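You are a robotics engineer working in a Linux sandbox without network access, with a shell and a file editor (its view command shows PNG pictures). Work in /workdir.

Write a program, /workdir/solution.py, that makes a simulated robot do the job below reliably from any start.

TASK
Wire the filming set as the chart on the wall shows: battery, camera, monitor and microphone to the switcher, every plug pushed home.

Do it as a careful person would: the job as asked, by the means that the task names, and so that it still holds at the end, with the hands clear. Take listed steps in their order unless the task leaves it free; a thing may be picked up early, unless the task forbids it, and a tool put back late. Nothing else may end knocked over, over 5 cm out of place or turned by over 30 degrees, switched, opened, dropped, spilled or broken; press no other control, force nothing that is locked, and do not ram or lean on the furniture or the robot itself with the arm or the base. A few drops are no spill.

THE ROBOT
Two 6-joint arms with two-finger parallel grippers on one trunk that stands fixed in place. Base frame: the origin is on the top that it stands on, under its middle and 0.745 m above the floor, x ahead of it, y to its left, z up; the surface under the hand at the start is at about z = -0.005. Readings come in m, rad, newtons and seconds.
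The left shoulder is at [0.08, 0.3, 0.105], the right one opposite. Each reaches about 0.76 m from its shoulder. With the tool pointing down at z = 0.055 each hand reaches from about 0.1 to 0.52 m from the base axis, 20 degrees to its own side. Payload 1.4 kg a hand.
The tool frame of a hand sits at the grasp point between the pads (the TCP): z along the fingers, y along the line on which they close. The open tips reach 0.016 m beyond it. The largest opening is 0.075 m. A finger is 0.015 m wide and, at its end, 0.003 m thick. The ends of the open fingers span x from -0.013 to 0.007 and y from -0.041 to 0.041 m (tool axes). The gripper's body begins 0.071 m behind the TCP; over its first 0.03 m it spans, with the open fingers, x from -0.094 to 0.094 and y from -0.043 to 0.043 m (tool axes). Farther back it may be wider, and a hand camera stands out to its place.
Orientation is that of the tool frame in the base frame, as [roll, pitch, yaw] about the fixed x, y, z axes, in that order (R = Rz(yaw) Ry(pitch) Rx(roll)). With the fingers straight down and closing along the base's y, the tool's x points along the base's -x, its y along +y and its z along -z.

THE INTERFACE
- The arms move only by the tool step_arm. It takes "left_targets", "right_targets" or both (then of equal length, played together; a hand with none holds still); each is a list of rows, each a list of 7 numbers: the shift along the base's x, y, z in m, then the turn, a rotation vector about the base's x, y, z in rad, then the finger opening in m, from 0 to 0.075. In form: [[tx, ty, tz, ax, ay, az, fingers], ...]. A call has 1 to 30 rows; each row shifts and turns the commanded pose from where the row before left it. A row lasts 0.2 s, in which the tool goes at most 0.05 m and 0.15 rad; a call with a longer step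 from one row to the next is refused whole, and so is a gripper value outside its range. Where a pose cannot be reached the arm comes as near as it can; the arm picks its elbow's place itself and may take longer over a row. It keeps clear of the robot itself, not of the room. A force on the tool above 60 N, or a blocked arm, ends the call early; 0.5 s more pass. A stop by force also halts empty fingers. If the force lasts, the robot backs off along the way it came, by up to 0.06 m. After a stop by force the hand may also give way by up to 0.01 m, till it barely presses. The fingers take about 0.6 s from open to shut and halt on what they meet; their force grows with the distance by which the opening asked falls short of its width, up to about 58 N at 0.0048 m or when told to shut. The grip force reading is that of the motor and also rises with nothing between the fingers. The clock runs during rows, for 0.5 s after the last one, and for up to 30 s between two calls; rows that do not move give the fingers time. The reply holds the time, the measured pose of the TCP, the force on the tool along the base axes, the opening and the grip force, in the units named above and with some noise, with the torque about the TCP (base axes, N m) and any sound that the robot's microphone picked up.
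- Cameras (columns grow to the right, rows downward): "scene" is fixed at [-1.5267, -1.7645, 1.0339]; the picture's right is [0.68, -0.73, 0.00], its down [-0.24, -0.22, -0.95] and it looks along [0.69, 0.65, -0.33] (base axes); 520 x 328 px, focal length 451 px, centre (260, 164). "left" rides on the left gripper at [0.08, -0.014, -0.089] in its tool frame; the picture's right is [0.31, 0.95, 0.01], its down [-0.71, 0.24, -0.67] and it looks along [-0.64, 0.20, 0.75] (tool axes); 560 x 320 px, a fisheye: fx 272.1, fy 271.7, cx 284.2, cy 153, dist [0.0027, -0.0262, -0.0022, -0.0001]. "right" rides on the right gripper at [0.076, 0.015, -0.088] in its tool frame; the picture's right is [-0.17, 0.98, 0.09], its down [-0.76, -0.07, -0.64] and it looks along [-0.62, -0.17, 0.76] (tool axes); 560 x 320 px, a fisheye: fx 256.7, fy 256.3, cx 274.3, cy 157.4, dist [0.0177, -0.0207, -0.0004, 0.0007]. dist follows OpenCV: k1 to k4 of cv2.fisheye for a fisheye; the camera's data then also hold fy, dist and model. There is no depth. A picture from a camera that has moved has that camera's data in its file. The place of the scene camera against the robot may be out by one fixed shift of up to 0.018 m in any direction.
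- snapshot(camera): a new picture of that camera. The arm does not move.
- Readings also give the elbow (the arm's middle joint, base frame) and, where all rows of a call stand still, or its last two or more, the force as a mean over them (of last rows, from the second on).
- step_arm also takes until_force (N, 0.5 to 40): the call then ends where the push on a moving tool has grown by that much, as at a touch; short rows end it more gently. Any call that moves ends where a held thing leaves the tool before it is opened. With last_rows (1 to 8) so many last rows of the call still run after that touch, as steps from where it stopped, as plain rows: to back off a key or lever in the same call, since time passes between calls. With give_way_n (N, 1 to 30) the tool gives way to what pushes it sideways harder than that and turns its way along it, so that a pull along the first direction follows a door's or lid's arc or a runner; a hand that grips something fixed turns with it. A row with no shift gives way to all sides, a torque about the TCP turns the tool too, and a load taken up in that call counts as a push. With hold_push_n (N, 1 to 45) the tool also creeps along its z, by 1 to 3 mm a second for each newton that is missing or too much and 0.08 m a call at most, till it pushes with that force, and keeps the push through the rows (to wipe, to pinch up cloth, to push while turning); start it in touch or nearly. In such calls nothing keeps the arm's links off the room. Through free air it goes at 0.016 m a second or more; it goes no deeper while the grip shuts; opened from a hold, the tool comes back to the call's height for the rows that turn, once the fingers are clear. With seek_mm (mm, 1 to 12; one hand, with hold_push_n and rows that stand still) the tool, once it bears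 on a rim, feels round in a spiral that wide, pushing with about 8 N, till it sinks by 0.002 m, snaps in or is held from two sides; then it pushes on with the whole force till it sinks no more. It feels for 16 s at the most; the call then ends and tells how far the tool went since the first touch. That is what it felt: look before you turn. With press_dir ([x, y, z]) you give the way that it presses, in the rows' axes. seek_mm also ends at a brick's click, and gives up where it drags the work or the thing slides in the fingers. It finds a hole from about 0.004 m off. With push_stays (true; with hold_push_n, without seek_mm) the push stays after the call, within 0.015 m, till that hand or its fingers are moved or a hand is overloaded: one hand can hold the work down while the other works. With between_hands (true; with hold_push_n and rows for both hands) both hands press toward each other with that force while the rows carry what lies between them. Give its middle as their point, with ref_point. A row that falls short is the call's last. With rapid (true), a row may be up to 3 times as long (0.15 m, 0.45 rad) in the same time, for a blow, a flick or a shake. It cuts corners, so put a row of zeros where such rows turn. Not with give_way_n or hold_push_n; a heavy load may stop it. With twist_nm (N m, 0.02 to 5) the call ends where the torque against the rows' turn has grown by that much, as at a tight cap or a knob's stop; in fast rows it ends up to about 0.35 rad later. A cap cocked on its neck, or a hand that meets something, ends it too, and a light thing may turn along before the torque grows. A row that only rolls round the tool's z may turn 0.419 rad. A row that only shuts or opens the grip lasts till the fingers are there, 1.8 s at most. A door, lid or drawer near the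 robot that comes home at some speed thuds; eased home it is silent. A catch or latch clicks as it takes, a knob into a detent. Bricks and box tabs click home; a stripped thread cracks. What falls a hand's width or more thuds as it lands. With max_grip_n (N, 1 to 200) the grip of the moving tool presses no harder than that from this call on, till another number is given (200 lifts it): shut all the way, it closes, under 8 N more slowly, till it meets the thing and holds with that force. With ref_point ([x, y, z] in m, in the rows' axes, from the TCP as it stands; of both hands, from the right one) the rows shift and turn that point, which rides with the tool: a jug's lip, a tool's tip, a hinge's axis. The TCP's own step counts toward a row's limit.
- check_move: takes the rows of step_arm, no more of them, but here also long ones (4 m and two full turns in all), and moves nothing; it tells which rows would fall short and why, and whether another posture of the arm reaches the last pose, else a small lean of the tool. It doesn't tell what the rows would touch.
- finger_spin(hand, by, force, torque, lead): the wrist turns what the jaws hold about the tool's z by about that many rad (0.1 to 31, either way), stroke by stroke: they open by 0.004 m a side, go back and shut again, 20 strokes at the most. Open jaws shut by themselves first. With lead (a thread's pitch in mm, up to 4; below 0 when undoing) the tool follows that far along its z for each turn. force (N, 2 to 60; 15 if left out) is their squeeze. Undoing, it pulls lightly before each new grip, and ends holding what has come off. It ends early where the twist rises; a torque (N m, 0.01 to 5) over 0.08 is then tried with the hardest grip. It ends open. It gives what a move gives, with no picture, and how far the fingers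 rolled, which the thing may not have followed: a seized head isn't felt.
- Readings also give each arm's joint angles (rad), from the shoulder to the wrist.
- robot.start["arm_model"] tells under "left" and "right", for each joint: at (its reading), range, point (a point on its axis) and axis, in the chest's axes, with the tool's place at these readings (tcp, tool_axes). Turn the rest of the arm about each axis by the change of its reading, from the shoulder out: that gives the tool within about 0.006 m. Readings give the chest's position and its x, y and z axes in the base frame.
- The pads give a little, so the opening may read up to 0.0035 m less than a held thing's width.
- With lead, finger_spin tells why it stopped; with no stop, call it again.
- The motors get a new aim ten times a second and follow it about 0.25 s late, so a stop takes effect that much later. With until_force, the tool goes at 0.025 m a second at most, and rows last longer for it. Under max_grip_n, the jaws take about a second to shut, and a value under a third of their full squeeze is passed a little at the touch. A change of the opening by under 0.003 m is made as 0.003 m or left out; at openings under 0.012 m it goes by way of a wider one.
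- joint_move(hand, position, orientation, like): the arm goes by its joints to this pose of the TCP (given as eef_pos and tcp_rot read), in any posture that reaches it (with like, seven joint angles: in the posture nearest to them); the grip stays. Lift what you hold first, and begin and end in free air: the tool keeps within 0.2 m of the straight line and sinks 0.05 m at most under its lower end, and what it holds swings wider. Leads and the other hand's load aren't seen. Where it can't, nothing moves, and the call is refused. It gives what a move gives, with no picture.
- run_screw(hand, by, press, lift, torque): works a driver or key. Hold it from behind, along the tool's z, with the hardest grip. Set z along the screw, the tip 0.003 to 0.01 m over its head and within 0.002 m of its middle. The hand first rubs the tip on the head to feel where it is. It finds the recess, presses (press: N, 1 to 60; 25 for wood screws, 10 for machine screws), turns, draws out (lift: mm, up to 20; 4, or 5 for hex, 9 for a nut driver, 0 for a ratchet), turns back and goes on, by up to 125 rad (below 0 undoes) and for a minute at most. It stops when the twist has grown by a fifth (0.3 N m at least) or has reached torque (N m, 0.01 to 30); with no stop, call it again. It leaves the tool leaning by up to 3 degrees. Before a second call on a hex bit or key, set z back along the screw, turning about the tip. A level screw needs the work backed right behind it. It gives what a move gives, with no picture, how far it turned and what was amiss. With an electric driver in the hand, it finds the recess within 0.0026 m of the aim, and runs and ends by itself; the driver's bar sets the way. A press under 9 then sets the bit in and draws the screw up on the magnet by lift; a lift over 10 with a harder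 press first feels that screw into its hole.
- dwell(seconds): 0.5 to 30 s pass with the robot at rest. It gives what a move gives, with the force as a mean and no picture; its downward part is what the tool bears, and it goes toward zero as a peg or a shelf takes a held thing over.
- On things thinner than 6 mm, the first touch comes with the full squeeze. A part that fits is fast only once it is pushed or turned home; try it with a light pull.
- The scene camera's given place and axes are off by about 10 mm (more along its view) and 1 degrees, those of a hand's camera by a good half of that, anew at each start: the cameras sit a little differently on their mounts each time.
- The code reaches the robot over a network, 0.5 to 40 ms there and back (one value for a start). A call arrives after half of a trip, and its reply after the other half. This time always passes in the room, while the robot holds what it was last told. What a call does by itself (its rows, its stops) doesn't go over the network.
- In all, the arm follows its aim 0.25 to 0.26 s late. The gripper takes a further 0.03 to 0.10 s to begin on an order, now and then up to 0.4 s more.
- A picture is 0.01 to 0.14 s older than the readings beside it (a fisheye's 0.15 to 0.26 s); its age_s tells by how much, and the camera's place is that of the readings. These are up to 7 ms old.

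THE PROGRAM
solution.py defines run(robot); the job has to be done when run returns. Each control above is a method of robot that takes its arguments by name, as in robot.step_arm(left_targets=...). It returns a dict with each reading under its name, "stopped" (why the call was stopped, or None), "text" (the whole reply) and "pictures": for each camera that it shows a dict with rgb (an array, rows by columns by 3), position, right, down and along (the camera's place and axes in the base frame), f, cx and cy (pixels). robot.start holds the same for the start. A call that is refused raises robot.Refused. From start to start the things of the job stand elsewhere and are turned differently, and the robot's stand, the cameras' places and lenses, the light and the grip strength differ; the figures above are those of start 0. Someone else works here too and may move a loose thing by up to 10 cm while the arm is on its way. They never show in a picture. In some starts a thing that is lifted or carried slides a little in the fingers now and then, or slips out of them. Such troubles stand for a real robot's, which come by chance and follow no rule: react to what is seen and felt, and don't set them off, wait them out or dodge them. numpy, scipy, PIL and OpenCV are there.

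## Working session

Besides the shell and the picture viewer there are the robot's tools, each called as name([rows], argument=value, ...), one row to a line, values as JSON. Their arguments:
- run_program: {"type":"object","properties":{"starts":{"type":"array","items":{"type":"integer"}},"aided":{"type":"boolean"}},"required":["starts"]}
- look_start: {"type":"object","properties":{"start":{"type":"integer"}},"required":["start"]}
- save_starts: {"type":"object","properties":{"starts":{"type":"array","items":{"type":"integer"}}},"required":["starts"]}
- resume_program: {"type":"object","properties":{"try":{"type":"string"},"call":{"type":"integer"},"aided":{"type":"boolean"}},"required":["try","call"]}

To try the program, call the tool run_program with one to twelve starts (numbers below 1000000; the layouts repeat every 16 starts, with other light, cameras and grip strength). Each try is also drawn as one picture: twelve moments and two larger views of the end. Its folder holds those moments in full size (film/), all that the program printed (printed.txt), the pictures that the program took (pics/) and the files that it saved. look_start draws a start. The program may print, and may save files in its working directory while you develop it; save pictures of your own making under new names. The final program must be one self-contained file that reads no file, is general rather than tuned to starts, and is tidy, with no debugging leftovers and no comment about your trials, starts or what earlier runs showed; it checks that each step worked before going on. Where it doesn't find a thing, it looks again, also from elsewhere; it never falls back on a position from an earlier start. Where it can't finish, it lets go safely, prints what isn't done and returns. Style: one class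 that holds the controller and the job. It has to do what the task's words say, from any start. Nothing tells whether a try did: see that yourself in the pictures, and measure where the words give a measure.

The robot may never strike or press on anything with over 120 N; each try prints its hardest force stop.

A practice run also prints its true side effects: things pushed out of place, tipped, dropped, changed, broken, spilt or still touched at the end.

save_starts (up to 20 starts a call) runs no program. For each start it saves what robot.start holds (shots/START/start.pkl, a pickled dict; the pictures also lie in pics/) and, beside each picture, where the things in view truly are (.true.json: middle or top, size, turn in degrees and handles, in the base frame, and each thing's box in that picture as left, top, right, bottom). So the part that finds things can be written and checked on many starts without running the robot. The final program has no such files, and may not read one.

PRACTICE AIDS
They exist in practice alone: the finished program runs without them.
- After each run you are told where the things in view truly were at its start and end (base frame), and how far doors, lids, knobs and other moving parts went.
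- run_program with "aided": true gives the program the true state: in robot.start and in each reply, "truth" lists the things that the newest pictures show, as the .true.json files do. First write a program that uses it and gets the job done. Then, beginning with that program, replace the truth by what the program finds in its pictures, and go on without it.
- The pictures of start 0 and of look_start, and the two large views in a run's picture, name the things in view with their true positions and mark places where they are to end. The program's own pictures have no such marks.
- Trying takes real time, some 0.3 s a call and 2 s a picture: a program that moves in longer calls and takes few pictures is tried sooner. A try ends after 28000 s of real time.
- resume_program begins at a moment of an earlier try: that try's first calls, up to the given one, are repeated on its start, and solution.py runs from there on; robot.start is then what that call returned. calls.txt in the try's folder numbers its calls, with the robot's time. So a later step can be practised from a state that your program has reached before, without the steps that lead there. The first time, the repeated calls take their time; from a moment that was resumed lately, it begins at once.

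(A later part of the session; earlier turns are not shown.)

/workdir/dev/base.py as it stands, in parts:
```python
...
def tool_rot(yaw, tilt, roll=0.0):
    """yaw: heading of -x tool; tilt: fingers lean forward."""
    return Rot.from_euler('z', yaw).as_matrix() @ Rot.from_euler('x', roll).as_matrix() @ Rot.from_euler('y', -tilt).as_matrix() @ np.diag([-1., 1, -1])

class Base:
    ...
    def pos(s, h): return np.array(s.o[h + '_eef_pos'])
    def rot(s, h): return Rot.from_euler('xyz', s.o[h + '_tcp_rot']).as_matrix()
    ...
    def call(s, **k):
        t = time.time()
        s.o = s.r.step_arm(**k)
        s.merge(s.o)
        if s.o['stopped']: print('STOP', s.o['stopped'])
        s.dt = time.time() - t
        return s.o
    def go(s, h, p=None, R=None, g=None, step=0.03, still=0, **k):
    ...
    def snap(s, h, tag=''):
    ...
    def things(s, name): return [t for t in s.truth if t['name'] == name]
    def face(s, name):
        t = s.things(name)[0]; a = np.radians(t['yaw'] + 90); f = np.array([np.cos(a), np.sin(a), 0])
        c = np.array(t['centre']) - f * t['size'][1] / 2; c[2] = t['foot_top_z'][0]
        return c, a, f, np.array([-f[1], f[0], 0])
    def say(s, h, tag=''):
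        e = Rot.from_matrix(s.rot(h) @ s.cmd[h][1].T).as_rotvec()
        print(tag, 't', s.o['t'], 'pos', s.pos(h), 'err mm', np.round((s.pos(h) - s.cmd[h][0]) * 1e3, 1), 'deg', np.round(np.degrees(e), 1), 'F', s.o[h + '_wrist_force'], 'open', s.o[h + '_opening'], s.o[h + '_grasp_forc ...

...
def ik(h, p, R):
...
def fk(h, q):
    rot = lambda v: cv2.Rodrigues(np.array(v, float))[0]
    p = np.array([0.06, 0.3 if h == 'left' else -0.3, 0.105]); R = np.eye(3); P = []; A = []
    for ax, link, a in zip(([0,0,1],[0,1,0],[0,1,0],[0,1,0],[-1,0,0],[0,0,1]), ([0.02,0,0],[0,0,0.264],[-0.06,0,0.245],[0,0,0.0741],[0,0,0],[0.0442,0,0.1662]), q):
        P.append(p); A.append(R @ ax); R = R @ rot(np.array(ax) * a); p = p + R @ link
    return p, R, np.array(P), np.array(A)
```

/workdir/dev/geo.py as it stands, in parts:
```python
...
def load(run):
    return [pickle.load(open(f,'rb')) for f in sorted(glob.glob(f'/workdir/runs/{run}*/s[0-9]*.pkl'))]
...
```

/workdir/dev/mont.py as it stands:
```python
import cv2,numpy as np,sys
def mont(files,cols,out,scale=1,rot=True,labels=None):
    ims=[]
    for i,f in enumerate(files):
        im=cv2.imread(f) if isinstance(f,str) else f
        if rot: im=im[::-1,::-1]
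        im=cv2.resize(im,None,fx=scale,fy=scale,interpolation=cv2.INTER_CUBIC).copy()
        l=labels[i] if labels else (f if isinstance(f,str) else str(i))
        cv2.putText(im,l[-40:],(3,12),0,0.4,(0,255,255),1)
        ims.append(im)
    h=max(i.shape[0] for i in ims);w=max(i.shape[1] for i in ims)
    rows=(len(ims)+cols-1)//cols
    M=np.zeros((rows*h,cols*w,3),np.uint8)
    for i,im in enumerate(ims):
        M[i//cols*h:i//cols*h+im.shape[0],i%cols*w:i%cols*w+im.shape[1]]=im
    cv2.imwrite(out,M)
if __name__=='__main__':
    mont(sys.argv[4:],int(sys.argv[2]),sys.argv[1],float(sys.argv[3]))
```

```bash
cd /workdir; cat > dev/phys.py <<'E'
d = np.radians; Z = np.array([0, 0, 1.]); np.set_printoptions(precision=1, suppress=True, linewidth=200)
G = np.array([-0.001, 0, 0.011])
def hv(a): return np.array([np.cos(a), np.sin(a), 0])
class P(Base):
    def plug(s, col, near):
        t = min(s.things(col + ' plug'), key=lambda t: np.linalg.norm(np.array(t['centre']) - near))
        a = d(t['yaw'] + 90); pit = d(90 - t['tilt'])
        return np.array(t['centre']), a, pit, t
    def pick(s, h, col, near, tilt=38, back=0.002):
        c, a, _, t = s.plug(col, near); R = tool_rot(a, d(tilt))
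        c = c - hv(a) * (t['size'][2] / 2 - 0.026 + back)
        s.go(h, c - R @ G + Z * 0.07, R, g=0.04); s.snap(h, 'pre')
        s.go(h, c - R @ G + Z * 0.015, R); s.snap(h, 'pre2')
        s.go(h, c - R @ G - Z * 0.012, R, step=0.002, until_force=4); s.say(h, 'touch')
        s.go(h, s.pos(h) + Z * 0.0015, R); s.say(h, 'up'); s.snap(h, 'down')
        s.go(h, g=0, still=2); s.say(h, 'shut'); print(s.plug(col, c)[3])
        s.go(h, s.pos(h) + Z * 0.05, R); s.snap(h, 'held'); s.say(h, 'lift'); print(s.plug(col, s.pos(h))[3])
    def sock(s, dev, u=0):
        c, a, f, l = s.face(dev); k = s.things(dev)[0]['size'][1] / 0.122
        return c + Z * 0.039 * k - l * u * k, a, f, l
    def rel(s, h, col, dev, u=0):
        c, a, pit, t = s.plug(col, s.pos(h)); S, b, f, l = s.sock(dev, u)
        tip = c + (hv(a) * np.cos(pit) + Z * np.sin(pit)) * t['size'][2] / 2
        return np.array([f, l, Z]) @ (tip - S), (a - b + np.pi) % (2 * np.pi) - np.pi, pit
    def align(s, h, col, dev, u=0, off=(-0.01, 0, 0), dyaw=0, dpit=0, n=2):
        for i in range(n):
            S, b, f, l = s.sock(dev, u); e, ya, pit = s.rel(h, col, dev, u); M = np.array([f, l, Z]).T
            dR = Rot.from_rotvec(l * (pit - d(dpit))).as_matrix() @ Rot.from_rotvec(-Z * (ya - d(dyaw))).as_matrix()
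            s.go(h, S + M @ off + dR @ (s.pos(h) - S - M @ e), dR @ s.rot(h), step=0.015, still=1)
    def line(s, h, col, dev, u=0, tag=''):
        e, ya, pit = s.rel(h, col, dev, u); S, b, f, l = s.sock(dev, u); M = np.array([f, l, Z])
        extra = {k: v for k, v in s.o.items() if not k.startswith(('left_', 'right_', 'chest', 'left j', 'right j')) and k not in ('text', 't', 'truth', 'pictures', 'stopped')}
        print(tag, 'tip', e * 1e3, 'ang', np.degrees([ya, pit]), 'tcp', M @ s.pos(h) * 1e3, 'dev', S[:2] * 1e3, 'F', M @ s.o[h + '_wrist_force'], extra or '')
    def nudge(s, h, v, n=1, still=1, **k):
        g = s.grip[h]
        s.call(**{h + '_targets': [[*map(float, np.array(v) / n), 0, 0, 0, g]] * n + [[0] * 6 + [g]] * still}, **k)
E
cat > dev/e3.py <<'E'
def run(robot):
    b = P(robot); h = 'left'
    b.go(h, [0.27, 0.27, 0.14], tool_rot(0, d(10))); b.snap(h)
    b.go('right', [0.33, 0.12, 0.06], tool_rot(d(60), d(30)))
    b.pick(h, 'blue', [0.35, 0.34, 0])
    b.align(h, 'blue', 'camera', off=(-0.03, 0, 0)); b.snap(h, 'far'); b.snap('right', 'far'); b.line(h, 'blue', 'camera')
    b.align(h, 'blue', 'camera', off=(-0.006, 0, 0)); b.snap(h, 'near'); b.snap('right', 'near'); b.line(h, 'blue', 'camera')
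    f = b.sock('camera')[2]
    for i in range(16):
        b.nudge(h, f * 0.002); b.line(h, 'blue', 'camera', tag=i)
    b.snap(h, 'in'); b.snap('right', 'in'); b.line(h, 'blue', 'camera')
E
cat dev/base.py dev/phys.py dev/e3.py > solution.py
```

```text
(no output)
```

run_program(starts=[6], aided=true)

```text
start 6: the program ran to its end; ended at 35 s after 39 calls; force stops 0; side effects: gear blue lead a is still touched; picture: runs/005_start6/film.png
truly, at the start (base frame, m): yellow lead middle [0.183, 0.027, -0.005]; yellow plug middle [0.142, 0.248, -0.001], turned 33.0 degrees; yellow plug middle [0.154, -0.202, -0.001], turned 174.0 degrees; red lead middle [0.286, 0.115, -0.005]; red plug middle [0.233, 0.324, -0.002], turned 26.0 degrees; red plug middle [0.251, -0.092, -0.002], turned 166.0 degrees; white lead middle [0.392, -0.054, -0.005]; white plug middle [0.43, 0.159, -0.001], turned -16.0 degrees; white plug middle [0.342, -0.257, -0.001], turned 154.0 degrees; blue lead middle [0.367, 0.129, -0.003]; blue plug middle [0.351, 0.339, -0.002], turned -28.0 degrees; blue plug middle [0.378, -0.09, -0.001], turned 171.0 degrees; camera middle [0.502, 0.28, 0.068], turned -96.0 degrees; microphone middle [0.462, -0.332, 0.101], turned -93.0 degrees; battery middle [0.533, 0.409, 0.069], turned -74.0 degrees; monitor middle [0.472, -0.172, 0.093], turned -103.0 degrees
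truly, at the end (base frame, m): yellow lead middle [0.183, 0.027, -0.005]; yellow plug middle [0.142, 0.248, -0.001], turned 33.0 degrees; yellow plug middle [0.154, -0.202, -0.001], turned 174.0 degrees; red lead middle [0.286, 0.115, -0.005]; red plug middle [0.233, 0.324, -0.002], turned 26.0 degrees; red plug middle [0.251, -0.092, -0.002], turned 166.0 degrees; white lead middle [0.391, -0.054, -0.004]; white plug middle [0.43, 0.159, -0.001], turned -17.0 degrees; blue lead middle [0.347, 0.134, -0.005]; blue plug middle [0.418, 0.289, 0.022], turned -96.0 degrees; camera middle [0.502, 0.28, 0.068], turned -96.0 degrees; switcher middle [0.495, 0.066, 0.033], turned -96.0 degrees; battery middle [0.533, 0.409, 0.069], turned -74.0 degrees; small fountain tier middle [0.356, 0.583, 0.006], turned -144.0 degrees; monitor middle [0.472, -0.172, 0.093], turned -103.0 degrees; fountain crown middle [0.501, 0.613, 0.005], turned -102.0 degrees
0.04 0.1 wall 0.51
shut t 13.1 pos [0.3 0.3 0. ] err mm [ 0.8 -1.1 -1.1] deg [-0.3 -0.   0.2] F [0.0, 0.2, 0.1] open 0.0198 53.1 wall 1.70
{'name': 'blue plug', 'centre': [0.35, 0.34, -0.002], 'size': [0.021, 0.013, 0.052], 'yaw': -28.0, 'tilt': 90, 'foot_top_z': [-0.008, 0.005]}
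lift t 14.0 pos [0.3 0.3 0.1] err mm [ 0.8  0.7 -0.1] deg [-0.3 -0.   0.2] F [-0.1, 0.1, -0.4] open 0.0198 53.3 wall 1.94
{'name': 'blue plug', 'centre': [0.351, 0.34, 0.048], 'size': [0.021, 0.013, 0.052], 'yaw': -28.0, 'tilt': 90, 'foot_top_z': [0.041, 0.054]}
 tip [-30.1  -0.5  -1. ] ang [ 0. -3.] tcp [339.5 331.7  40.4] dev [438.8 286.6] F [ 1.6  1.1 -0.2] 
 tip [-5.6  0.1 -5. ] ang [  0. -12.] tcp [363.8 331.2  38. ] dev [438.8 286.6] F [ 1.5 -0.  -1.1] 
0 tip [-3.6  0.3 -5. ] ang [  0. -12.] tcp [365.8 332.   37.8] dev [438.8 286.6] F [-0.5 -0.5 -0.3] 
1 tip [-2.6  0.4 -5. ] ang [  0. -12.] tcp [367.3 331.7  38. ] dev [438.8 286.6] F [-1.  -0.1 -0.6] 
2 tip [-0.6  0.6 -6. ] ang [  0. -12.] tcp [369.3 331.7  37.3] dev [438.8 286.6] F [ 0.2 -0.3  0.4] 
3 tip [ 0.4  0.7 -7. ] ang [  0. -12.] tcp [370.8 331.6  36.4] dev [438.8 286.6] F [-1.3 -0.3 -0.9] 
4 tip [ 1.5  0.9 -6.1] ang [  0. -10.] tcp [371.2 332.1  35.9] dev [438.8 286.6] F [-3.9 -0.6  2.3] 
5 tip [ 1.6  0.9 -5.7] ang [ 0. -9.] tcp [371.7 331.2  35.9] dev [438.8 286.6] F [-6.2  0.7  2.8] 
6 tip [ 2.6  1.  -5.7] ang [ 0. -9.] tcp [372.3 331.1  35.7] dev [438.8 286.6] F [-10.8  -0.4   6.3] 
7 tip [ 2.6  1.  -5.7] ang [ 0. -9.] tcp [372.4 331.   35.5] dev [438.8 286.6] F [-14.8  -0.6  11.2] 
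8 tip [ 2.6  1.  -5.7] ang [ 0. -9.] tcp [372.2 331.2  34.2] dev [438.8 286.6] F [-21.4  -1.3  16.9] 
9 tip [ 2.6  1.  -5.7] ang [ 0. -9.] tcp [372.2 330.8  32.7] dev [438.8 286.6] F [-19.7  -0.2  16.8] 
10 tip [ 2.6  1.  -5.7] ang [ 0. -9.] tcp [372.1 330.6  32.3] dev [438.8 286.6] F [-25.3   1.5  20. ] 
11 tip [ 2.5  1.  -6.1] ang [  0. -10.] tcp [372.2 330.6  32. ] dev [438.8 286.6] F [-27.8   0.4  23. ] 
12 tip [ 2.4  1.  -7.6] ang [  0. -11.] tcp [372.4 330.8  31.3] dev [438.8 286.6] F [-30.9  -0.8  26.1] 
13 tip [  1.8   0.1 -18.2] ang [  0. -24.] tcp [374.5 330.6  28.9] dev [438.8 286.6] F [-16.2  -0.4  11.2] 
14 tip [  2.2   0.2 -21.4] ang [  0. -27.] tcp [375.2 330.7  27.4] dev [438.8 286.6] F [-17.1   0.1  10. ] 
15 tip [  1.3   0.2 -24. ] ang [  0. -31.] tcp [376.  331.1  25.8] dev [438.8 286.6] F [-16.1  -0.1  10.7] 
 tip [  1.3   0.2 -24. ] ang [  0. -31.] tcp [376.  331.1  25.8] dev [438.8 286.6] F [-16.1  -0.1  10.7]
```

```bash
cd /workdir; cat > dev/show.py <<'E'
import sys; sys.path.insert(0,'/workdir/dev')
from geo import *
from mont import mont
L=load(sys.argv[1]); idx=eval(sys.argv[2]); sc=float(sys.argv[3]); cols=int(sys.argv[4]); crop=eval(sys.argv[5]) if len(sys.argv)>5 else (0,320,0,560)
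mont([(255*(L[i]['pic']['rgb'][crop[0]:crop[1],crop[2]:crop[3],::-1]/255.)**0.75).astype(np.uint8) for i in idx],cols,'/workdir/view/a.png',sc,labels=[f"{i} {L[i]['hand'][0]} {L[i]['tag']}" for i in idx])
E
cat runs/005*/printed.txt | cut -c1-220; python3 dev/show.py 005 "[3,4,5,6,7,8,9,10]" 1.3 4 "(0,240,130,430)"
```

```text
STOP stopped in row 10 (left hand): the force on the tool changed by as much as was asked; the commanded pose now lies on the row's line, as far along as the tool got
touch t 11.0 pos [0.3 0.3 0. ] err mm [-0.8  0.5 14. ] deg [ 0.8 -0.   0.2] F [1.2, -0.4, 0.8] open 0.04 0.1 wall 1.39
up t 11.8 pos [0.3 0.3 0. ] err mm [ 0.8 -0.6 -1. ] deg [-0.3 -0.   0.2] F [-0.2, -0.9, -0.6] open 0.04 0.1 wall 0.51
shut t 13.1 pos [0.3 0.3 0. ] err mm [ 0.8 -1.1 -1.1] deg [-0.3 -0.   0.2] F [0.0, 0.2, 0.1] open 0.0198 53.1 wall 1.70
{'name': 'blue plug', 'centre': [0.35, 0.34, -0.002], 'size': [0.021, 0.013, 0.052], 'yaw': -28.0, 'tilt': 90, 'foot_top_z': [-0.008, 0.005]}
lift t 14.0 pos [0.3 0.3 0.1] err mm [ 0.8  0.7 -0.1] deg [-0.3 -0.   0.2] F [-0.1, 0.1, -0.4] open 0.0198 53.3 wall 1.94
{'name': 'blue plug', 'centre': [0.351, 0.34, 0.048], 'size': [0.021, 0.013, 0.052], 'yaw': -28.0, 'tilt': 90, 'foot_top_z': [0.041, 0.054]}
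 tip [-30.1  -0.5  -1. ] ang [ 0. -3.] tcp [339.5 331.7  40.4] dev [438.8 286.6] F [ 1.6  1.1 -0.2] 
 tip [-5.6  0.1 -5. ] ang [  0. -12.] tcp [363.8 331.2  38. ] dev [438.8 286.6] F [ 1.5 -0.  -1.1] 
0 tip [-3.6  0.3 -5. ] ang [  0. -12.] tcp [365.8 332.   37.8] dev [438.8 286.6] F [-0.5 -0.5 -0.3] 
1 tip [-2.6  0.4 -5. ] ang [  0. -12.] tcp [367.3 331.7  38. ] dev [438.8 286.6] F [-1.  -0.1 -0.6] 
2 tip [-0.6  0.6 -6. ] ang [  0. -12.] tcp [369.3 331.7  37.3] dev [438.8 286.6] F [ 0.2 -0.3  0.4] 
3 tip [ 0.4  0.7 -7. ] ang [  0. -12.] tcp [370.8 331.6  36.4] dev [438.8 286.6] F [-1.3 -0.3 -0.9] 
4 tip [ 1.5  0.9 -6.1] ang [  0. -10.] tcp [371.2 332.1  35.9] dev [438.8 286.6] F [-3.9 -0.6  2.3] 
5 tip [ 1.6  0.9 -5.7] ang [ 0. -9.] tcp [371.7 331.2  35.9] dev [438.8 286.6] F [-6.2  0.7  2.8] 
6 tip [ 2.6  1.  -5.7] ang [ 0. -9.] tcp [372.3 331.1  35.7] dev [438.8 286.6] F [-10.8  -0.4   6.3] 
7 tip [ 2.6  1.  -5.7] ang [ 0. -9.] tcp [372.4 331.   35.5] dev [438.8 286.6] F [-14.8  -0.6  11.2] 
8 tip [ 2.6  1.  -5.7] ang [ 0. -9.] tcp [372.2 331.2  34.2] dev [438.8 286.6] F [-21.4  -1.3  16.9] 
9 tip [ 2.6  1.  -5.7] ang [ 0. -9.] tcp [372.2 330.8  32.7] dev [438.8 286.6] F [-19.7  -0.2  16.8] 
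10 tip [ 2.6  1.  -5.7] ang [ 0. -9.] tcp [372.1 330.6  32.3] dev [438.8 286.6] F [-25.3   1.5  20. ] 
11 tip [ 2.5  1.  -6.1] ang [  0. -10.] tcp [372.2 330.6  32. ] dev [438.8 286.6] F [-27.8   0.4  23. ] 
12 tip [ 2.4  1.  -7.6] ang [  0. -11.] tcp [372.4 330.8  31.3] dev [438.8 286.6] F [-30.9  -0.8  26.1] 
13 tip [  1.8   0.1 -18.2] ang [  0. -24.] tcp [374.5 330.6  28.9] dev [438.8 286.6] F [-16.2  -0.4  11.2] 
14 tip [  2.2   0.2 -21.4] ang [  0. -27.] tcp [375.2 330.7  27.4] dev [438.8 286.6] F [-17.1   0.1  10. ] 
15 tip [  1.3   0.2 -24. ] ang [  0. -31.] tcp [376.  331.1  25.8] dev [438.8 286.6] F [-16.1  -0.1  10.7] 
 tip [  1.3   0.2 -24. ] ang [  0. -31.] tcp [376.  331.1  25.8] dev [438.8 286.6] F [-16.1  -0.1  10.7] 
```

View /workdir/view/a.png

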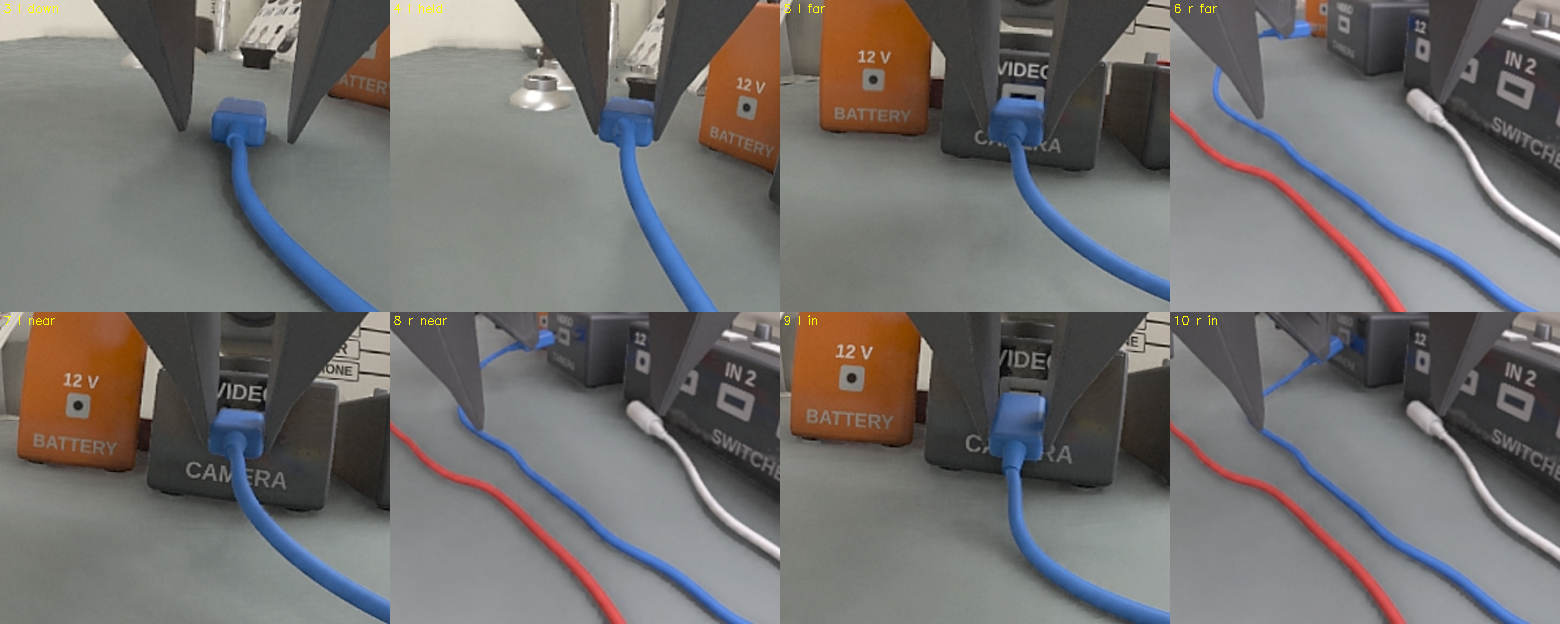

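```bash
cd /workdir; sed -i "s/pit = d(90 - t\['tilt'\])/pit = d(t['tilt'] - 90)/" dev/phys.py; sed -i "s/'pos', s.pos(h), /'pos', s.pos(h) * 1e3, /" dev/base.py
cat >> dev/base.py <<'E'
import builtins
def print(*a):
    with open('log.txt', 'a') as f: builtins.print(*a, file=f)
E
cat dev/base.py dev/phys.py dev/e3.py > solution.py
```

```text
(no output)
```

run_program(starts=[6], aided=true)

```text
start 6: the program ran to its end; ended at 35 s after 39 calls; force stops 0; side effects: gear blue lead a is still touched; gear camera is still touched; picture: runs/006_start6/film.png
truly, at the start (base frame, m): yellow lead middle [0.183, 0.027, -0.005]; yellow plug middle [0.142, 0.248, -0.001], turned 33.0 degrees; yellow plug middle [0.154, -0.202, -0.001], turned 174.0 degrees; red lead middle [0.286, 0.115, -0.005]; red plug middle [0.233, 0.324, -0.002], turned 26.0 degrees; red plug middle [0.251, -0.092, -0.002], turned 166.0 degrees; white lead middle [0.392, -0.054, -0.005]; white plug middle [0.43, 0.159, -0.001], turned -16.0 degrees; white plug middle [0.342, -0.257, -0.001], turned 154.0 degrees; blue lead middle [0.367, 0.129, -0.003]; blue plug middle [0.351, 0.339, -0.002], turned -28.0 degrees; blue plug middle [0.378, -0.09, -0.001], turned 171.0 degrees; camera middle [0.502, 0.28, 0.068], turned -96.0 degrees; microphone middle [0.462, -0.332, 0.101], turned -93.0 degrees; battery middle [0.533, 0.409, 0.069], turned -74.0 degrees; monitor middle [0.472, -0.172, 0.093], turned -103.0 degrees
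truly, at the end (base frame, m): yellow lead middle [0.183, 0.027, -0.005]; yellow plug middle [0.142, 0.248, -0.001], turned 33.0 degrees; yellow plug middle [0.154, -0.202, -0.001], turned 174.0 degrees; red lead middle [0.286, 0.115, -0.005]; red plug middle [0.233, 0.324, -0.002], turned 26.0 degrees; red plug middle [0.251, -0.092, -0.002], turned 166.0 degrees; white lead middle [0.391, -0.054, -0.004]; white plug middle [0.43, 0.159, -0.001], turned -17.0 degrees; blue lead middle [0.348, 0.134, 0.004]; blue plug middle [0.424, 0.288, 0.031], turned -96.0 degrees; camera middle [0.513, 0.279, 0.068], turned -96.0 degrees; switcher middle [0.495, 0.066, 0.033], turned -96.0 degrees; battery middle [0.533, 0.409, 0.069], turned -74.0 degrees; small fountain tier middle [0.356, 0.583, 0.006], turned -144.0 degrees; monitor middle [0.472, -0.172, 0.093], turned -103.0 degrees; fountain crown middle [0.501, 0.613, 0.005], turned -102.0 degrees
```

```bash
cd /workdir; tail -19 runs/006*/log.txt | cut -c1-220
```

```text
 tip [-30.1  -0.5   0.4] ang [0. 0.] tcp [339.5 332.2  41.2] dev [438.8 286.6] F [-1.1 -0.2 -0.7] 
 tip [-6.   0.   0.4] ang [0. 0.] tcp [364.1 330.6  41.2] dev [438.8 286.6] F [ 0.4 -0.9  0. ] 
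0 tip [-3.   0.3  1.4] ang [0. 0.] tcp [366.5 330.6  41.6] dev [438.8 286.6] F [-1.4  0.1 -0.5] 
1 tip [-2.   0.4  0.4] ang [0. 0.] tcp [367.6 330.4  41.4] dev [438.8 286.6] F [-0.9  0.4  0.6] 
2 tip [-0.1  0.6  0.4] ang [0. 0.] tcp [369.6 330.6  41. ] dev [438.8 286.6] F [-0.7  0.2 -0.6] 
3 tip [ 0.  -0.4 -0.6] ang [0. 0.] tcp [369.9 330.6  39.7] dev [438.8 286.6] F [-2.7 -0.6  0. ] 
4 tip [ 0.  -0.4 -2.1] ang [ 0. -1.] tcp [370.  330.9  39.2] dev [438.8 286.6] F [-3.4  0.2  0.1] 
5 tip [-0.1  0.6 -3.1] ang [ 0. -1.] tcp [370.3 330.9  39.1] dev [438.8 286.6] F [-3.8 -0.9 -0.9] 
6 tip [ 0.  -0.4 -3.5] ang [ 0. -2.] tcp [370.5 330.4  38.6] dev [438.8 286.6] F [-3.   0.9  1.1] 
7 tip [-0.1  0.6 -4.5] ang [ 0. -2.] tcp [370.6 330.9  38. ] dev [438.8 286.6] F [-7.2  0.7  2. ] 
8 tip [-0.1  0.6 -3.5] ang [ 0. -2.] tcp [371.  330.6  38.3] dev [438.8 286.6] F [-13.6  -0.7   7.2] 
9 tip [-1.1  0.5 -4. ] ang [ 0. -3.] tcp [371.2 330.7  38.5] dev [439.8 286.6] F [-20.6  -1.4  13.7] 
10 tip [-0.1  0.6 -3. ] ang [ 0. -3.] tcp [371.4 330.4  39.2] dev [439.8 286.6] F [-20.3   1.   14.7] 
11 tip [-1.  -0.5 -2. ] ang [ 0. -3.] tcp [371.9 330.5  38.5] dev [440.8 286.6] F [-21.1  -0.6  15.4] 
12 tip [-1.1  0.5 -2. ] ang [ 0. -3.] tcp [372.8 329.8  38.3] dev [441.8 285.6] F [-23.    0.3  17.1] 
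13 tip [-0.1  0.6 -1.4] ang [ 0. -4.] tcp [373.  329.9  38.7] dev [441.8 285.6] F [-22.3  -1.8  15.2] 
14 tip [ 0.  -0.4 -4. ] ang [ 0. -3.] tcp [381.5 330.1  38.3] dev [449.8 285.6] F [-11.8  -0.3   7.2] 
15 tip [ 0.  -0.4 -3. ] ang [ 0. -3.] tcp [381.8 330.4  38.4] dev [449.8 285.6] F [-21.2  -0.4  15.1] 
 tip [ 0.  -0.4 -3. ] ang [ 0. -3.] tcp [381.8 330.4  38.4] dev [449.8 285.6] F [-21.2  -0.4  15.1] 
```

```bash
cd /workdir; cat > dev/e4.py <<'E'
def run(robot):
    b = P(robot); h = 'left'
    b.go(h, [0.27, 0.27, 0.14], tool_rot(0, d(10))); b.snap(h)
    b.go('right', [0.36, -0.02, 0.08], tool_rot(d(60), d(30))); b.snap('right')
    b.pick(h, 'blue', [0.35, 0.34, 0])
    A = (h, 'blue', 'switcher', -0.021)
    b.align(*A, off=(-0.03, 0, 0)); b.go('right', [0.39, 0.0, 0.045], tool_rot(d(75), d(38))); b.snap(h, 'far'); b.snap('right', 'far'); b.line(*A)
    f = b.sock('switcher')[2]
    for dz in (-3, -2, -1, 0, 1, 2, 3):
        b.align(*A, off=(-0.004, 0, dz * 1e-3)); b.line(*A, tag=f'-- {dz}')
        if dz == 0: b.snap(h, 'near'); b.snap('right', 'near')
        b.nudge(h, f * 0.005, 2); b.line(*A)
        b.nudge(h, f * 0.004, 2); b.line(*A)
        if b.rel(*A)[0][0] > 0.002: break
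        b.nudge(h, -f * 0.01, 2)
    for i in range(12):
        b.nudge(h, f * 0.002); b.line(*A, tag=i)
    b.snap(h, 'in'); b.snap('right', 'in')
E
cat dev/base.py dev/phys.py dev/e4.py > solution.py
```

```text
(no output)
```

run_program(starts=[6], aided=true)

```text
start 6: the program ran to its end; ended at 67 s after 70 calls; force stops 0; side effects: gear blue lead a is still touched; gear switcher is still touched; picture: runs/007_start6/film.png
truly, at the start (base frame, m): yellow lead middle [0.183, 0.027, -0.005]; yellow plug middle [0.142, 0.248, -0.001], turned 33.0 degrees; yellow plug middle [0.154, -0.202, -0.001], turned 174.0 degrees; red lead middle [0.286, 0.115, -0.005]; red plug middle [0.233, 0.324, -0.002], turned 26.0 degrees; red plug middle [0.251, -0.092, -0.002], turned 166.0 degrees; white lead middle [0.392, -0.054, -0.005]; white plug middle [0.43, 0.159, -0.001], turned -16.0 degrees; white plug middle [0.342, -0.257, -0.001], turned 154.0 degrees; blue lead middle [0.367, 0.129, -0.003]; blue plug middle [0.351, 0.339, -0.002], turned -28.0 degrees; blue plug middle [0.378, -0.09, -0.001], turned 171.0 degrees; camera middle [0.502, 0.28, 0.068], turned -96.0 degrees; microphone middle [0.462, -0.332, 0.101], turned -93.0 degrees; battery middle [0.533, 0.409, 0.069], turned -74.0 degrees; monitor middle [0.472, -0.172, 0.093], turned -103.0 degrees
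truly, at the end (base frame, m): yellow lead middle [0.183, 0.027, -0.005]; yellow plug middle [0.142, 0.248, -0.001], turned 33.0 degrees; yellow plug middle [0.154, -0.202, -0.001], turned 174.0 degrees; red lead middle [0.286, 0.115, -0.005]; red plug middle [0.233, 0.324, -0.002], turned 26.0 degrees; red plug middle [0.251, -0.092, -0.002], turned 166.0 degrees; white lead middle [0.399, -0.055, -0.004]; white plug middle [0.432, 0.161, -0.001], turned -11.0 degrees; blue lead middle [0.338, 0.023, 0.009]; blue plug middle [0.411, 0.096, 0.037], turned -97.0 degrees; blue plug middle [0.383, -0.152, -0.002], turned 161.0 degrees; switcher middle [0.495, 0.066, 0.033], turned -96.0 degrees; monitor middle [0.472, -0.172, 0.093], turned -103.0 degrees; camera middle [0.502, 0.28, 0.068], turned -96.0 degrees; battery middle [0.533, 0.409, 0.069], turned -74.0 degrees; microphone middle [0.462, -0.332, 0.101], turned -93.0 degrees
```

```bash
cd /workdir; grep tip runs/007*/log.txt | cut -c1-220;python3 dev/show.py 007 "range(len(L)-6,len(L))" 2 3 "(20,200,150,410)"
```

```text
 tip [-29.4  -0.2   0.4] ang [0. 0.] tcp [356.1 137.9  43.8] dev [434.1  94.4] F [-1.2  0.9 -0.5] 
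-- -3 tip [-2.  -2.3 -2.6] ang [0. 0.] tcp [384.6 138.2  40.5] dev [434.1  94.4] F [-1.6  1.1 -0.9] 
 tip [-0.2 -1.6 -5.1] ang [-1. -1.] tcp [386.6 139.   39.3] dev [434.1  94.4] F [-1.8  1.3  0.3] 
 tip [-0.1 -2.6 -7.1] ang [-1. -1.] tcp [386.8 138.8  37.3] dev [434.1  94.4] F [-3.2  1.  -0.2] 
-- -2 tip [-3.2 -0.4  0.4] ang [0. 0.] tcp [382.2 137.5  43.7] dev [434.1  94.4] F [-0.5  0.  -0.4] 
 tip [-0.1 -2.1  0.4] ang [0. 0.] tcp [386.5 137.3  43.8] dev [434.1  94.4] F [-0.1  1.   1.2] 
 tip [-0.1 -2.1 -0.1] ang [ 0. -1.] tcp [387.  138.   43.9] dev [434.1  94.4] F [-3.7  0.5  4.1] 
-- -1 tip [-4.2 -0.5 -0.6] ang [0. 0.] tcp [382.2 140.   42.9] dev [434.1  94.4] F [-1.6  0.6  0.1] 
 tip [ 0.7 -0.   0.4] ang [0. 0.] tcp [387.  139.9  43.6] dev [434.1  94.4] F [-3.3  0.1  1.4] 
 tip [ 0.7 -0.5 -0.1] ang [-1. -1.] tcp [387.3 140.5  43.4] dev [434.1  94.4] F [-9.2  1.1  8.3] 
-- 0 tip [-4.2 -0.5  0.4] ang [0. 0.] tcp [382.5 139.4  43.8] dev [434.1  94.4] F [-1.  -0.4 -0.2] 
 tip [ 0.9 -2.   2.9] ang [0. 1.] tcp [386.8 138.5  45.2] dev [434.1  94.4] F [-3.   0.8  3. ] 
 tip [ 1.8 -1.4  2.4] ang [-1.  0.] tcp [388.4 139.5  44.9] dev [434.1  94.4] F [-4.9 -0.1  7.4] 
-- 1 tip [-5.2 -0.6  0.4] ang [0. 0.] tcp [380.2 138.   44.3] dev [434.1  94.4] F [-0.3  0.6 -0.6] 
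 tip [-3.  -2.4  0.4] ang [0. 0.] tcp [383.8 138.2  43.4] dev [434.1  94.4] F [-0.7  0.9 -0.2] 
 tip [-0.2 -1.1 -2.1] ang [ 0. -1.] tcp [386.6 139.1  42.3] dev [434.1  94.4] F [-1.5  1.   0.7] 
-- 2 tip [-4.1 -2.   2.4] ang [-1.  0.] tcp [382.5 139.3  46. ] dev [434.1  94.4] F [ 0.4  0.1 -1. ] 
 tip [-0.3 -0.6  2.4] ang [-1.  0.] tcp [386.3 140.8  45.8] dev [434.1  94.4] F [-0.7 -0.3 -1.1] 
 tip [ 0.7 -0.5  2.4] ang [-1.  0.] tcp [387.4 140.7  45.7] dev [434.1  94.4] F [-4.6  0.   2.4] 
-- 3 tip [-5.2 -0.6  3.4] ang [0. 0.] tcp [381.4 139.1  46.4] dev [434.1  94.4] F [-1.2  1.2 -0.4] 
 tip [-0.1 -2.1  4.4] ang [0. 0.] tcp [386.4 137.8  47.9] dev [434.1  94.4] F [-1.4  0.4 -0.6] 
 tip [ 0.9 -2.5  2.5] ang [-1. -2.] tcp [387.4 138.5  46.6] dev [434.1  94.4] F [-3.3  1.1  1.3] 
0 tip [-5.1 -1.6  2.9] ang [ 0. -1.] tcp [380.5 137.8  47.3] dev [434.1  94.4] F [ 0.4 -0.2 -0.5] 
1 tip [-4.1 -1.5  2.9] ang [ 0. -1.] tcp [382.4 138.7  47. ] dev [434.1  94.4] F [-0.   1.  -0.1] 
2 tip [-1.2 -1.2  3.9] ang [ 0. -1.] tcp [385.  138.7  48.1] dev [434.1  94.4] F [-1.   0.1 -0.1] 
3 tip [-0.2 -1.1  2.5] ang [ 0. -2.] tcp [386.7 138.6  46.7] dev [434.1  94.4] F [-2.2  0.1 -0.6] 
4 tip [ 0.8 -1.   2.5] ang [ 0. -2.] tcp [387.2 138.9  46.6] dev [434.1  94.4] F [-2.4  0.3 -1.1] 
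5 tip [ 0.8 -1.5  2.5] ang [-1. -2.] tcp [387.7 138.9  46.6] dev [434.1  94.4] F [-3.9  0.8  2.1] 
6 tip [ 1.8 -1.4  2.5] ang [-1. -2.] tcp [388.7 139.4  46.7] dev [434.1  94.4] F [-3.6  0.7  4. ] 
7 tip [ 1.8 -1.4  2. ] ang [-1. -3.] tcp [389.2 139.7  46.9] dev [434.1  94.4] F [-6.9  1.7  5.7] 
8 tip [ 1.8 -1.4  2. ] ang [-1. -3.] tcp [389.4 139.8  46.9] dev [434.1  94.4] F [-8.3  1.9  7.5] 
9 tip [ 1.8 -1.4  1.6] ang [-1. -4.] tcp [389.7 140.1  46.9] dev [434.1  94.4] F [-11.3   1.5  10.4] 
10 tip [ 2.8 -1.3  1.6] ang [-1. -4.] tcp [390.5 140.4  46.8] dev [434.1  94.4] F [-10.1   1.7  10.5] 
11 tip [ 2.8 -1.3  2.6] ang [-1. -4.] tcp [390.7 140.4  46.9] dev [434.1  94.4] F [-12.2   0.5  13.1] 
```

View /workdir/view/a.png

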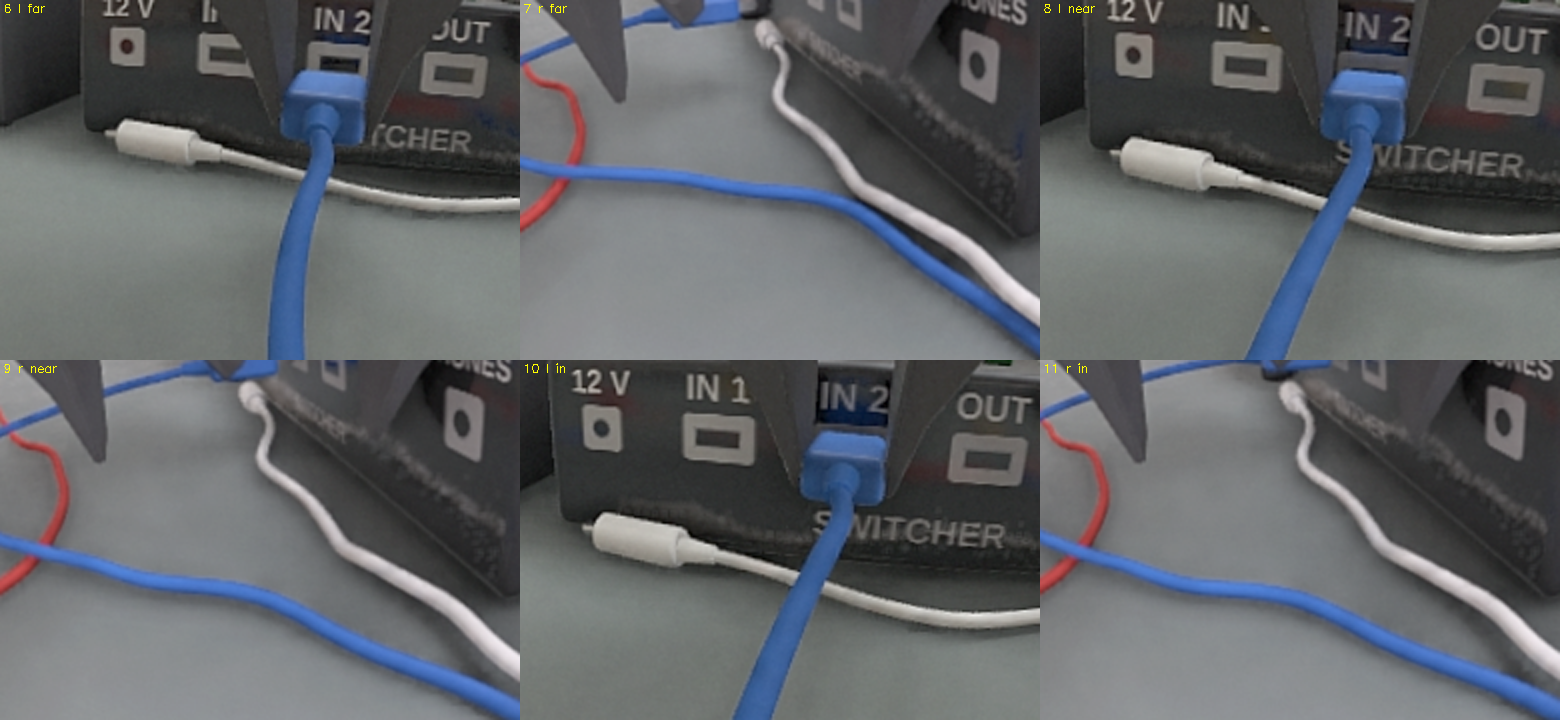

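```bash
cd /workdir; cat > dev/e5.py <<'E'
def run(robot):
    b = P(robot); h = 'left'; b.grip[h] = 0
    A = (h, 'blue', 'switcher', -0.021)
    b.snap(h)
    S, a, f, l = b.sock('switcher')
    rec = []
    def log(v): rec.append((v, {k: v for k, v in b.o.items() if k.startswith(h)}))
    for i in range(14):
        F = np.array(b.o[h + '_wrist_force'])
        v = f * 0.0015 + Z * np.clip(F[2] * 0.0003, -0.003, 0.003)
        b.nudge(h, v, still=3); b.line(*A, tag=i); log(v)
    b.snap(h, 'in'); b.snap('right', 'in')
    b.nudge(h, -f * 0.015 - Z * 0.008, still=3); b.line(*A)
    b.grip[h] = 0.035; b.nudge(h, Z * 0); b.line(*A)
    b.nudge(h, Z * 0.04 - f * 0.02, 3); b.line(*A); b.snap(h, 'off'); b.snap('right', 'off')
    for ax in (f, l, Z):
        for sg in (1, -1):
            o = []
            for i in range(9):
                b.nudge(h, ax * sg * 0.0005, still=0); log(ax * sg * 0.0005); o.append(np.array([f, l, Z]) @ b.pos(h) * 1e3)
            print(np.array(o).T)
    for i in range(3):
        b.nudge(h, Z * 0, still=5); print(np.array([f, l, Z]) @ b.pos(h) * 1e3)
    pickle.dump(rec, open('rec.pkl', 'wb'))
E
cat dev/base.py dev/phys.py dev/e5.py > solution.py
```

```text
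(no output)
```

resume_program(try="007_start6", call=68, aided=true)

```text
start 6: the program ran to its end; ended at 134 s after 79 calls; force stops 0; side effects: gear switcher is still touched; picture: runs/008_start6/film.png
truly, at the start (base frame, m): yellow lead middle [0.183, 0.027, -0.005]; yellow plug middle [0.142, 0.248, -0.001], turned 33.0 degrees; yellow plug middle [0.154, -0.202, -0.001], turned 174.0 degrees; red lead middle [0.286, 0.115, -0.005]; red plug middle [0.233, 0.324, -0.002], turned 26.0 degrees; red plug middle [0.251, -0.092, -0.002], turned 166.0 degrees; white lead middle [0.392, -0.054, -0.005]; white plug middle [0.43, 0.159, -0.001], turned -16.0 degrees; white plug middle [0.342, -0.257, -0.001], turned 154.0 degrees; blue lead middle [0.367, 0.129, -0.003]; blue plug middle [0.351, 0.339, -0.002], turned -28.0 degrees; blue plug middle [0.378, -0.09, -0.001], turned 171.0 degrees; camera middle [0.502, 0.28, 0.068], turned -96.0 degrees; microphone middle [0.462, -0.332, 0.101], turned -93.0 degrees; battery middle [0.533, 0.409, 0.069], turned -74.0 degrees; monitor middle [0.472, -0.172, 0.093], turned -103.0 degrees
truly, at the end (base frame, m): yellow lead middle [0.183, 0.027, -0.005]; yellow plug middle [0.142, 0.248, -0.001], turned 33.0 degrees; yellow plug middle [0.154, -0.202, -0.001], turned 174.0 degrees; red lead middle [0.286, 0.115, -0.005]; red plug middle [0.233, 0.324, -0.002], turned 26.0 degrees; red plug middle [0.251, -0.092, -0.002], turned 166.0 degrees; white lead middle [0.399, -0.055, -0.004]; white plug middle [0.432, 0.161, -0.001], turned -11.0 degrees; blue lead middle [0.34, 0.031, 0.005]; blue plug middle [0.413, 0.103, 0.035], turned -114.0 degrees; blue plug middle [0.383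, -0.152, -0.002], turned 161.0 degrees; switcher middle [0.495, 0.066, 0.033], turned -96.0 degrees; monitor middle [0.472, -0.172, 0.093], turned -103.0 degrees; camera middle [0.502, 0.28, 0.068], turned -96.0 degrees; battery middle [0.533, 0.409, 0.069], turned -74.0 degrees
```

```bash
cd /workdir; cat runs/008*/log.txt | cut -c1-260
```

```text
0 tip [ 2.7 -1.3  2.1] ang [-1. -5.] tcp [390.9 140.7  47.7] dev [434.1  94.4] F [-9.8  1.   9.5] 
1 tip [ 2.7 -1.7  2.1] ang [-2. -5.] tcp [391.3 140.9  48.8] dev [434.1  94.4] F [-9.2  0.4  6. ] 
2 tip [ 2.7 -1.7  1.7] ang [-2. -6.] tcp [391.4 140.9  49.3] dev [434.1  94.4] F [-7.8  0.5  3.4] 
3 tip [ 2.7 -1.7  1.7] ang [-2. -6.] tcp [391.4 140.6  49.2] dev [434.1  94.4] F [-9.7  0.9  5.2] 
4 tip [ 2.7 -1.7  2.7] ang [-2. -6.] tcp [391.5 140.7  49.7] dev [434.1  94.4] F [-7.9 -0.7  2.6] 
5 tip [ 2.6 -1.7  2.2] ang [-2. -7.] tcp [391.7 140.6  49.8] dev [434.1  94.4] F [-9.   0.6  4.1] 
6 tip [ 2.6 -1.7  2.2] ang [-2. -7.] tcp [391.8 140.7  50.1] dev [434.1  94.4] F [-8.7 -0.5  0.9] 
7 tip [ 2.6 -1.7  2.2] ang [-2. -7.] tcp [392.3 140.5  50.7] dev [434.1  94.4] F [-7.8  0.1  2.6] 
8 tip [ 3.6 -1.6  1.8] ang [-2. -8.] tcp [392.3 140.3  50.7] dev [434.1  94.4] F [-7.8  0.2  2. ] 
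9 tip [ 3.6 -1.6  1.8] ang [-2. -8.] tcp [392.5 140.4  51.1] dev [434.1  94.4] F [-8.7 -0.   1.8] 
10 tip [ 3.6 -1.6  1.8] ang [-2. -8.] tcp [392.7 140.4  51.2] dev [434.1  94.4] F [-10.7  -0.    3.3] 
11 tip [ 3.5 -1.6  2.3] ang [-2. -9.] tcp [392.8 140.7  51.5] dev [434.1  94.4] F [-8.6 -0.7  1.4] 
12 tip [ 3.5 -1.6  2.3] ang [-2. -9.] tcp [392.9 140.7  51.5] dev [434.1  94.4] F [-10.9   1.2   4. ] 
13 tip [ 3.5 -1.6  2.3] ang [-2. -9.] tcp [393.1 140.8  51.8] dev [434.1  94.4] F [-9.9  0.5  1.2] 
 tip [ 3.7 -1.6  2.7] ang [-2. -6.] tcp [391.6 140.1  49.7] dev [434.1  94.4] F [-6.3  0.2  4.5] 
 tip [ 3.6 -1.5  2.1] ang [-4. -5.] tcp [409.4 135.9  55.9] dev [434.1  94.4] F [-0.4 -0.2  0. ] 
 tip [ 3.2 -1.3  2.1] ang [-8. -5.] tcp [391.1 137.5  93.9] dev [434.1  94.4] F [ 0.2 -0.5 -1.2] 
[[391.2 392.6 392.6 392.6 392.6 393.5 393.5 394.7 395.4]
 [137.4 137.6 137.5 137.5 137.5 137.8 137.8 138.2 137.4]
 [ 94.2  95.5  96.4  96.4  96.4  96.5  96.5  96.8  97.4]]
[[394.5 394.5 394.  394.  393.2 392.9 392.6 392.6 392.4]
 [137.9 137.9 137.8 137.8 138.8 138.3 138.  138.  137.6]
 [ 96.3  96.3  96.1  96.1  95.7  96.7  96.7  96.7  96.6]]
[[391.4 390.9 391.  390.6 390.6 390.4 391.4 391.3 391.1]
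 [137.8 138.5 138.6 139.8 139.8 141.2 141.5 141.6 142.8]
 [ 96.7  96.5  96.4  96.2  96.2  96.3  96.7  96.7  96.5]]
[[391.  390.7 390.7 390.6 390.8 391.  391.  390.6 390.6]
 [142.3 141.9 141.9 141.4 140.8 140.2 140.2 138.9 138.9]
 [ 96.2  96.2  96.2  96.   97.2  97.1  97.1  96.2  96.3]]
[[390.6 390.8 391.2 390.7 390.8 390.9 390.9 391.1 391. ]
 [138.9 138.1 138.2 137.7 138.  137.4 138.1 138.1 138. ]
 [ 96.3  97.1  98.2  98.3  99.2  98.8  99.1  99.7  99.8]]
[[391.  390.9 390.8 390.8 391.1 390.5 390.5 390.1 390.1]
 [138.1 138.  138.  138.  138.3 138.3 138.3 138.3 138.3]
 [100.1 100.1  99.7  99.7  98.9  97.9  97.9  97.1  97.1]]
[390.1 138.3  97.1]
[390.1 138.3  97.1]
[390.1 138.3  97.1]
```

```bash
cd /workdir; python3 - <<'E'
import sys; sys.path.insert(0,'dev')
from geo import *
from base import ik,fk
np.set_printoptions(precision=2,suppress=True,linewidth=200)
rec=pickle.load(open('runs/008_start6/rec.pkl','rb'))
a=np.radians(-6);f=np.array([np.cos(a),np.sin(a),0]);Z=np.array([0,0,1.])
o=rec[14][1];Rc=Rot.from_euler('xyz',o['left_tcp_rot']).as_matrix();pc=np.array(o['left_eef_pos'])-rec[14][0]-(Z*.04-f*.02)+f*.015+Z*.008
D=[];T=[]
for v,o in rec[13::-1]:
    p=np.array(o['left_eef_pos']);R=Rot.from_euler('xyz',o['left_tcp_rot']).as_matrix();q=ik('left',p,R);qc=ik('left',pc,Rc)
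    _,_,P,A=fk('left',q);tau=-np.einsum('ij,ij->i',np.cross(p-P,o['left_wrist_force'])+o['left_torque'],A)
    print((pc-p)*1e3,np.degrees(qc-q),tau,o['left_torque']);pc=pc-v;D.append(qc-q);T.append(tau)
D=np.array(D);T=np.array(T);print((D*T).sum(0)/(D*D).sum(0))
E
```

```text
[32.01 -6.71 10.4 ] [ 0.35  0.54 -0.3  -7.71  2.92  1.23] [ 1.47  0.02 -2.37 -1.98  0.74  0.05] [-0.17, 0.06, -0.02]
[30.72 -6.55  9.5 ] [ 0.33  0.55 -0.18 -7.56  2.82  1.06] [ 1.28  1.11 -1.76 -1.95  0.54  0.1 ] [-0.17, -0.06, 0.08]
[29.33 -6.39  9.08] [ 0.23  0.52 -0.13 -7.3   2.89  1.01] [ 1.63  0.17 -1.79 -1.57  0.79  0.13] [-0.15, 0.06, 0.03]
[28.04 -5.94  8.39] [ 0.37  0.57 -0.17 -6.91  2.47  0.95] [ 1.7   0.87 -1.76 -1.82  0.75  0.15] [-0.19, -0.03, 0.06]
[26.74 -5.78  7.95] [ 0.25  0.58 -0.17 -6.61  2.6   0.88] [ 1.41  0.37 -1.73 -1.56  0.65  0.11] [-0.16, -0.02, 0.03]
[25.45 -5.52  7.75] [ 0.23  0.59 -0.24 -6.19  2.53  0.69] [ 1.2   0.45 -1.47 -1.39  0.56  0.07] [-0.14, 0.01, 0.01]
[23.96 -5.57  6.97] [ 0.11  0.57 -0.12 -6.03  2.56  0.63] [ 1.23  0.7  -1.23 -1.3   0.54  0.08] [-0.14, -0.02, 0.01]
[22.87 -5.71  7.3 ] [ 0.17  0.61 -0.39 -5.45  2.2   0.51] [ 1.62 -0.04 -2.01 -1.61  0.72  0.06] [-0.09, 0.02, -0.01]
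[21.48 -5.45  6.37] [ 0.18  0.51 -0.12 -5.46  2.    0.48] [ 1.22  1.19 -1.17 -1.47  0.42  0.05] [-0.07, -0.07, 0.05]
[20.18 -5.4   5.69] [ 0.06  0.59 -0.16 -5.12  2.11  0.38] [ 1.55  0.7  -1.15 -1.22  0.63  0.08] [-0.1, -0.04, 0.0]
[18.79 -5.14  4.63] [ 0.16  0.66 -0.16 -4.79  1.71  0.28] [ 1.29  1.57 -1.06 -1.53  0.4  -0.02] [-0.06, -0.09, -0.01]
[17.3  -5.28  3.51] [ 0.04  0.72 -0.07 -4.61  1.71  0.2 ] [ 1.08  0.97 -1.06 -1.26  0.37  0.02] [-0.06, -0.06, 0.02]
[15.91 -5.12  2.21] [ 0.05  0.79  0.01 -4.41  1.5   0.03] [ 1.33  1.9  -0.59 -1.29  0.35  0.  ] [-0.02, -0.11, 0.02]
[14.82 -4.87  0.46] [ 0.16  0.98  0.02 -4.2   1.11 -0.02] [ 1.25  3.26  0.4  -1.05  0.2  -0.04] [-0.05, -0.21, -0.01]
[325.28  95.19 431.84  14.48  14.2    5.89]
```

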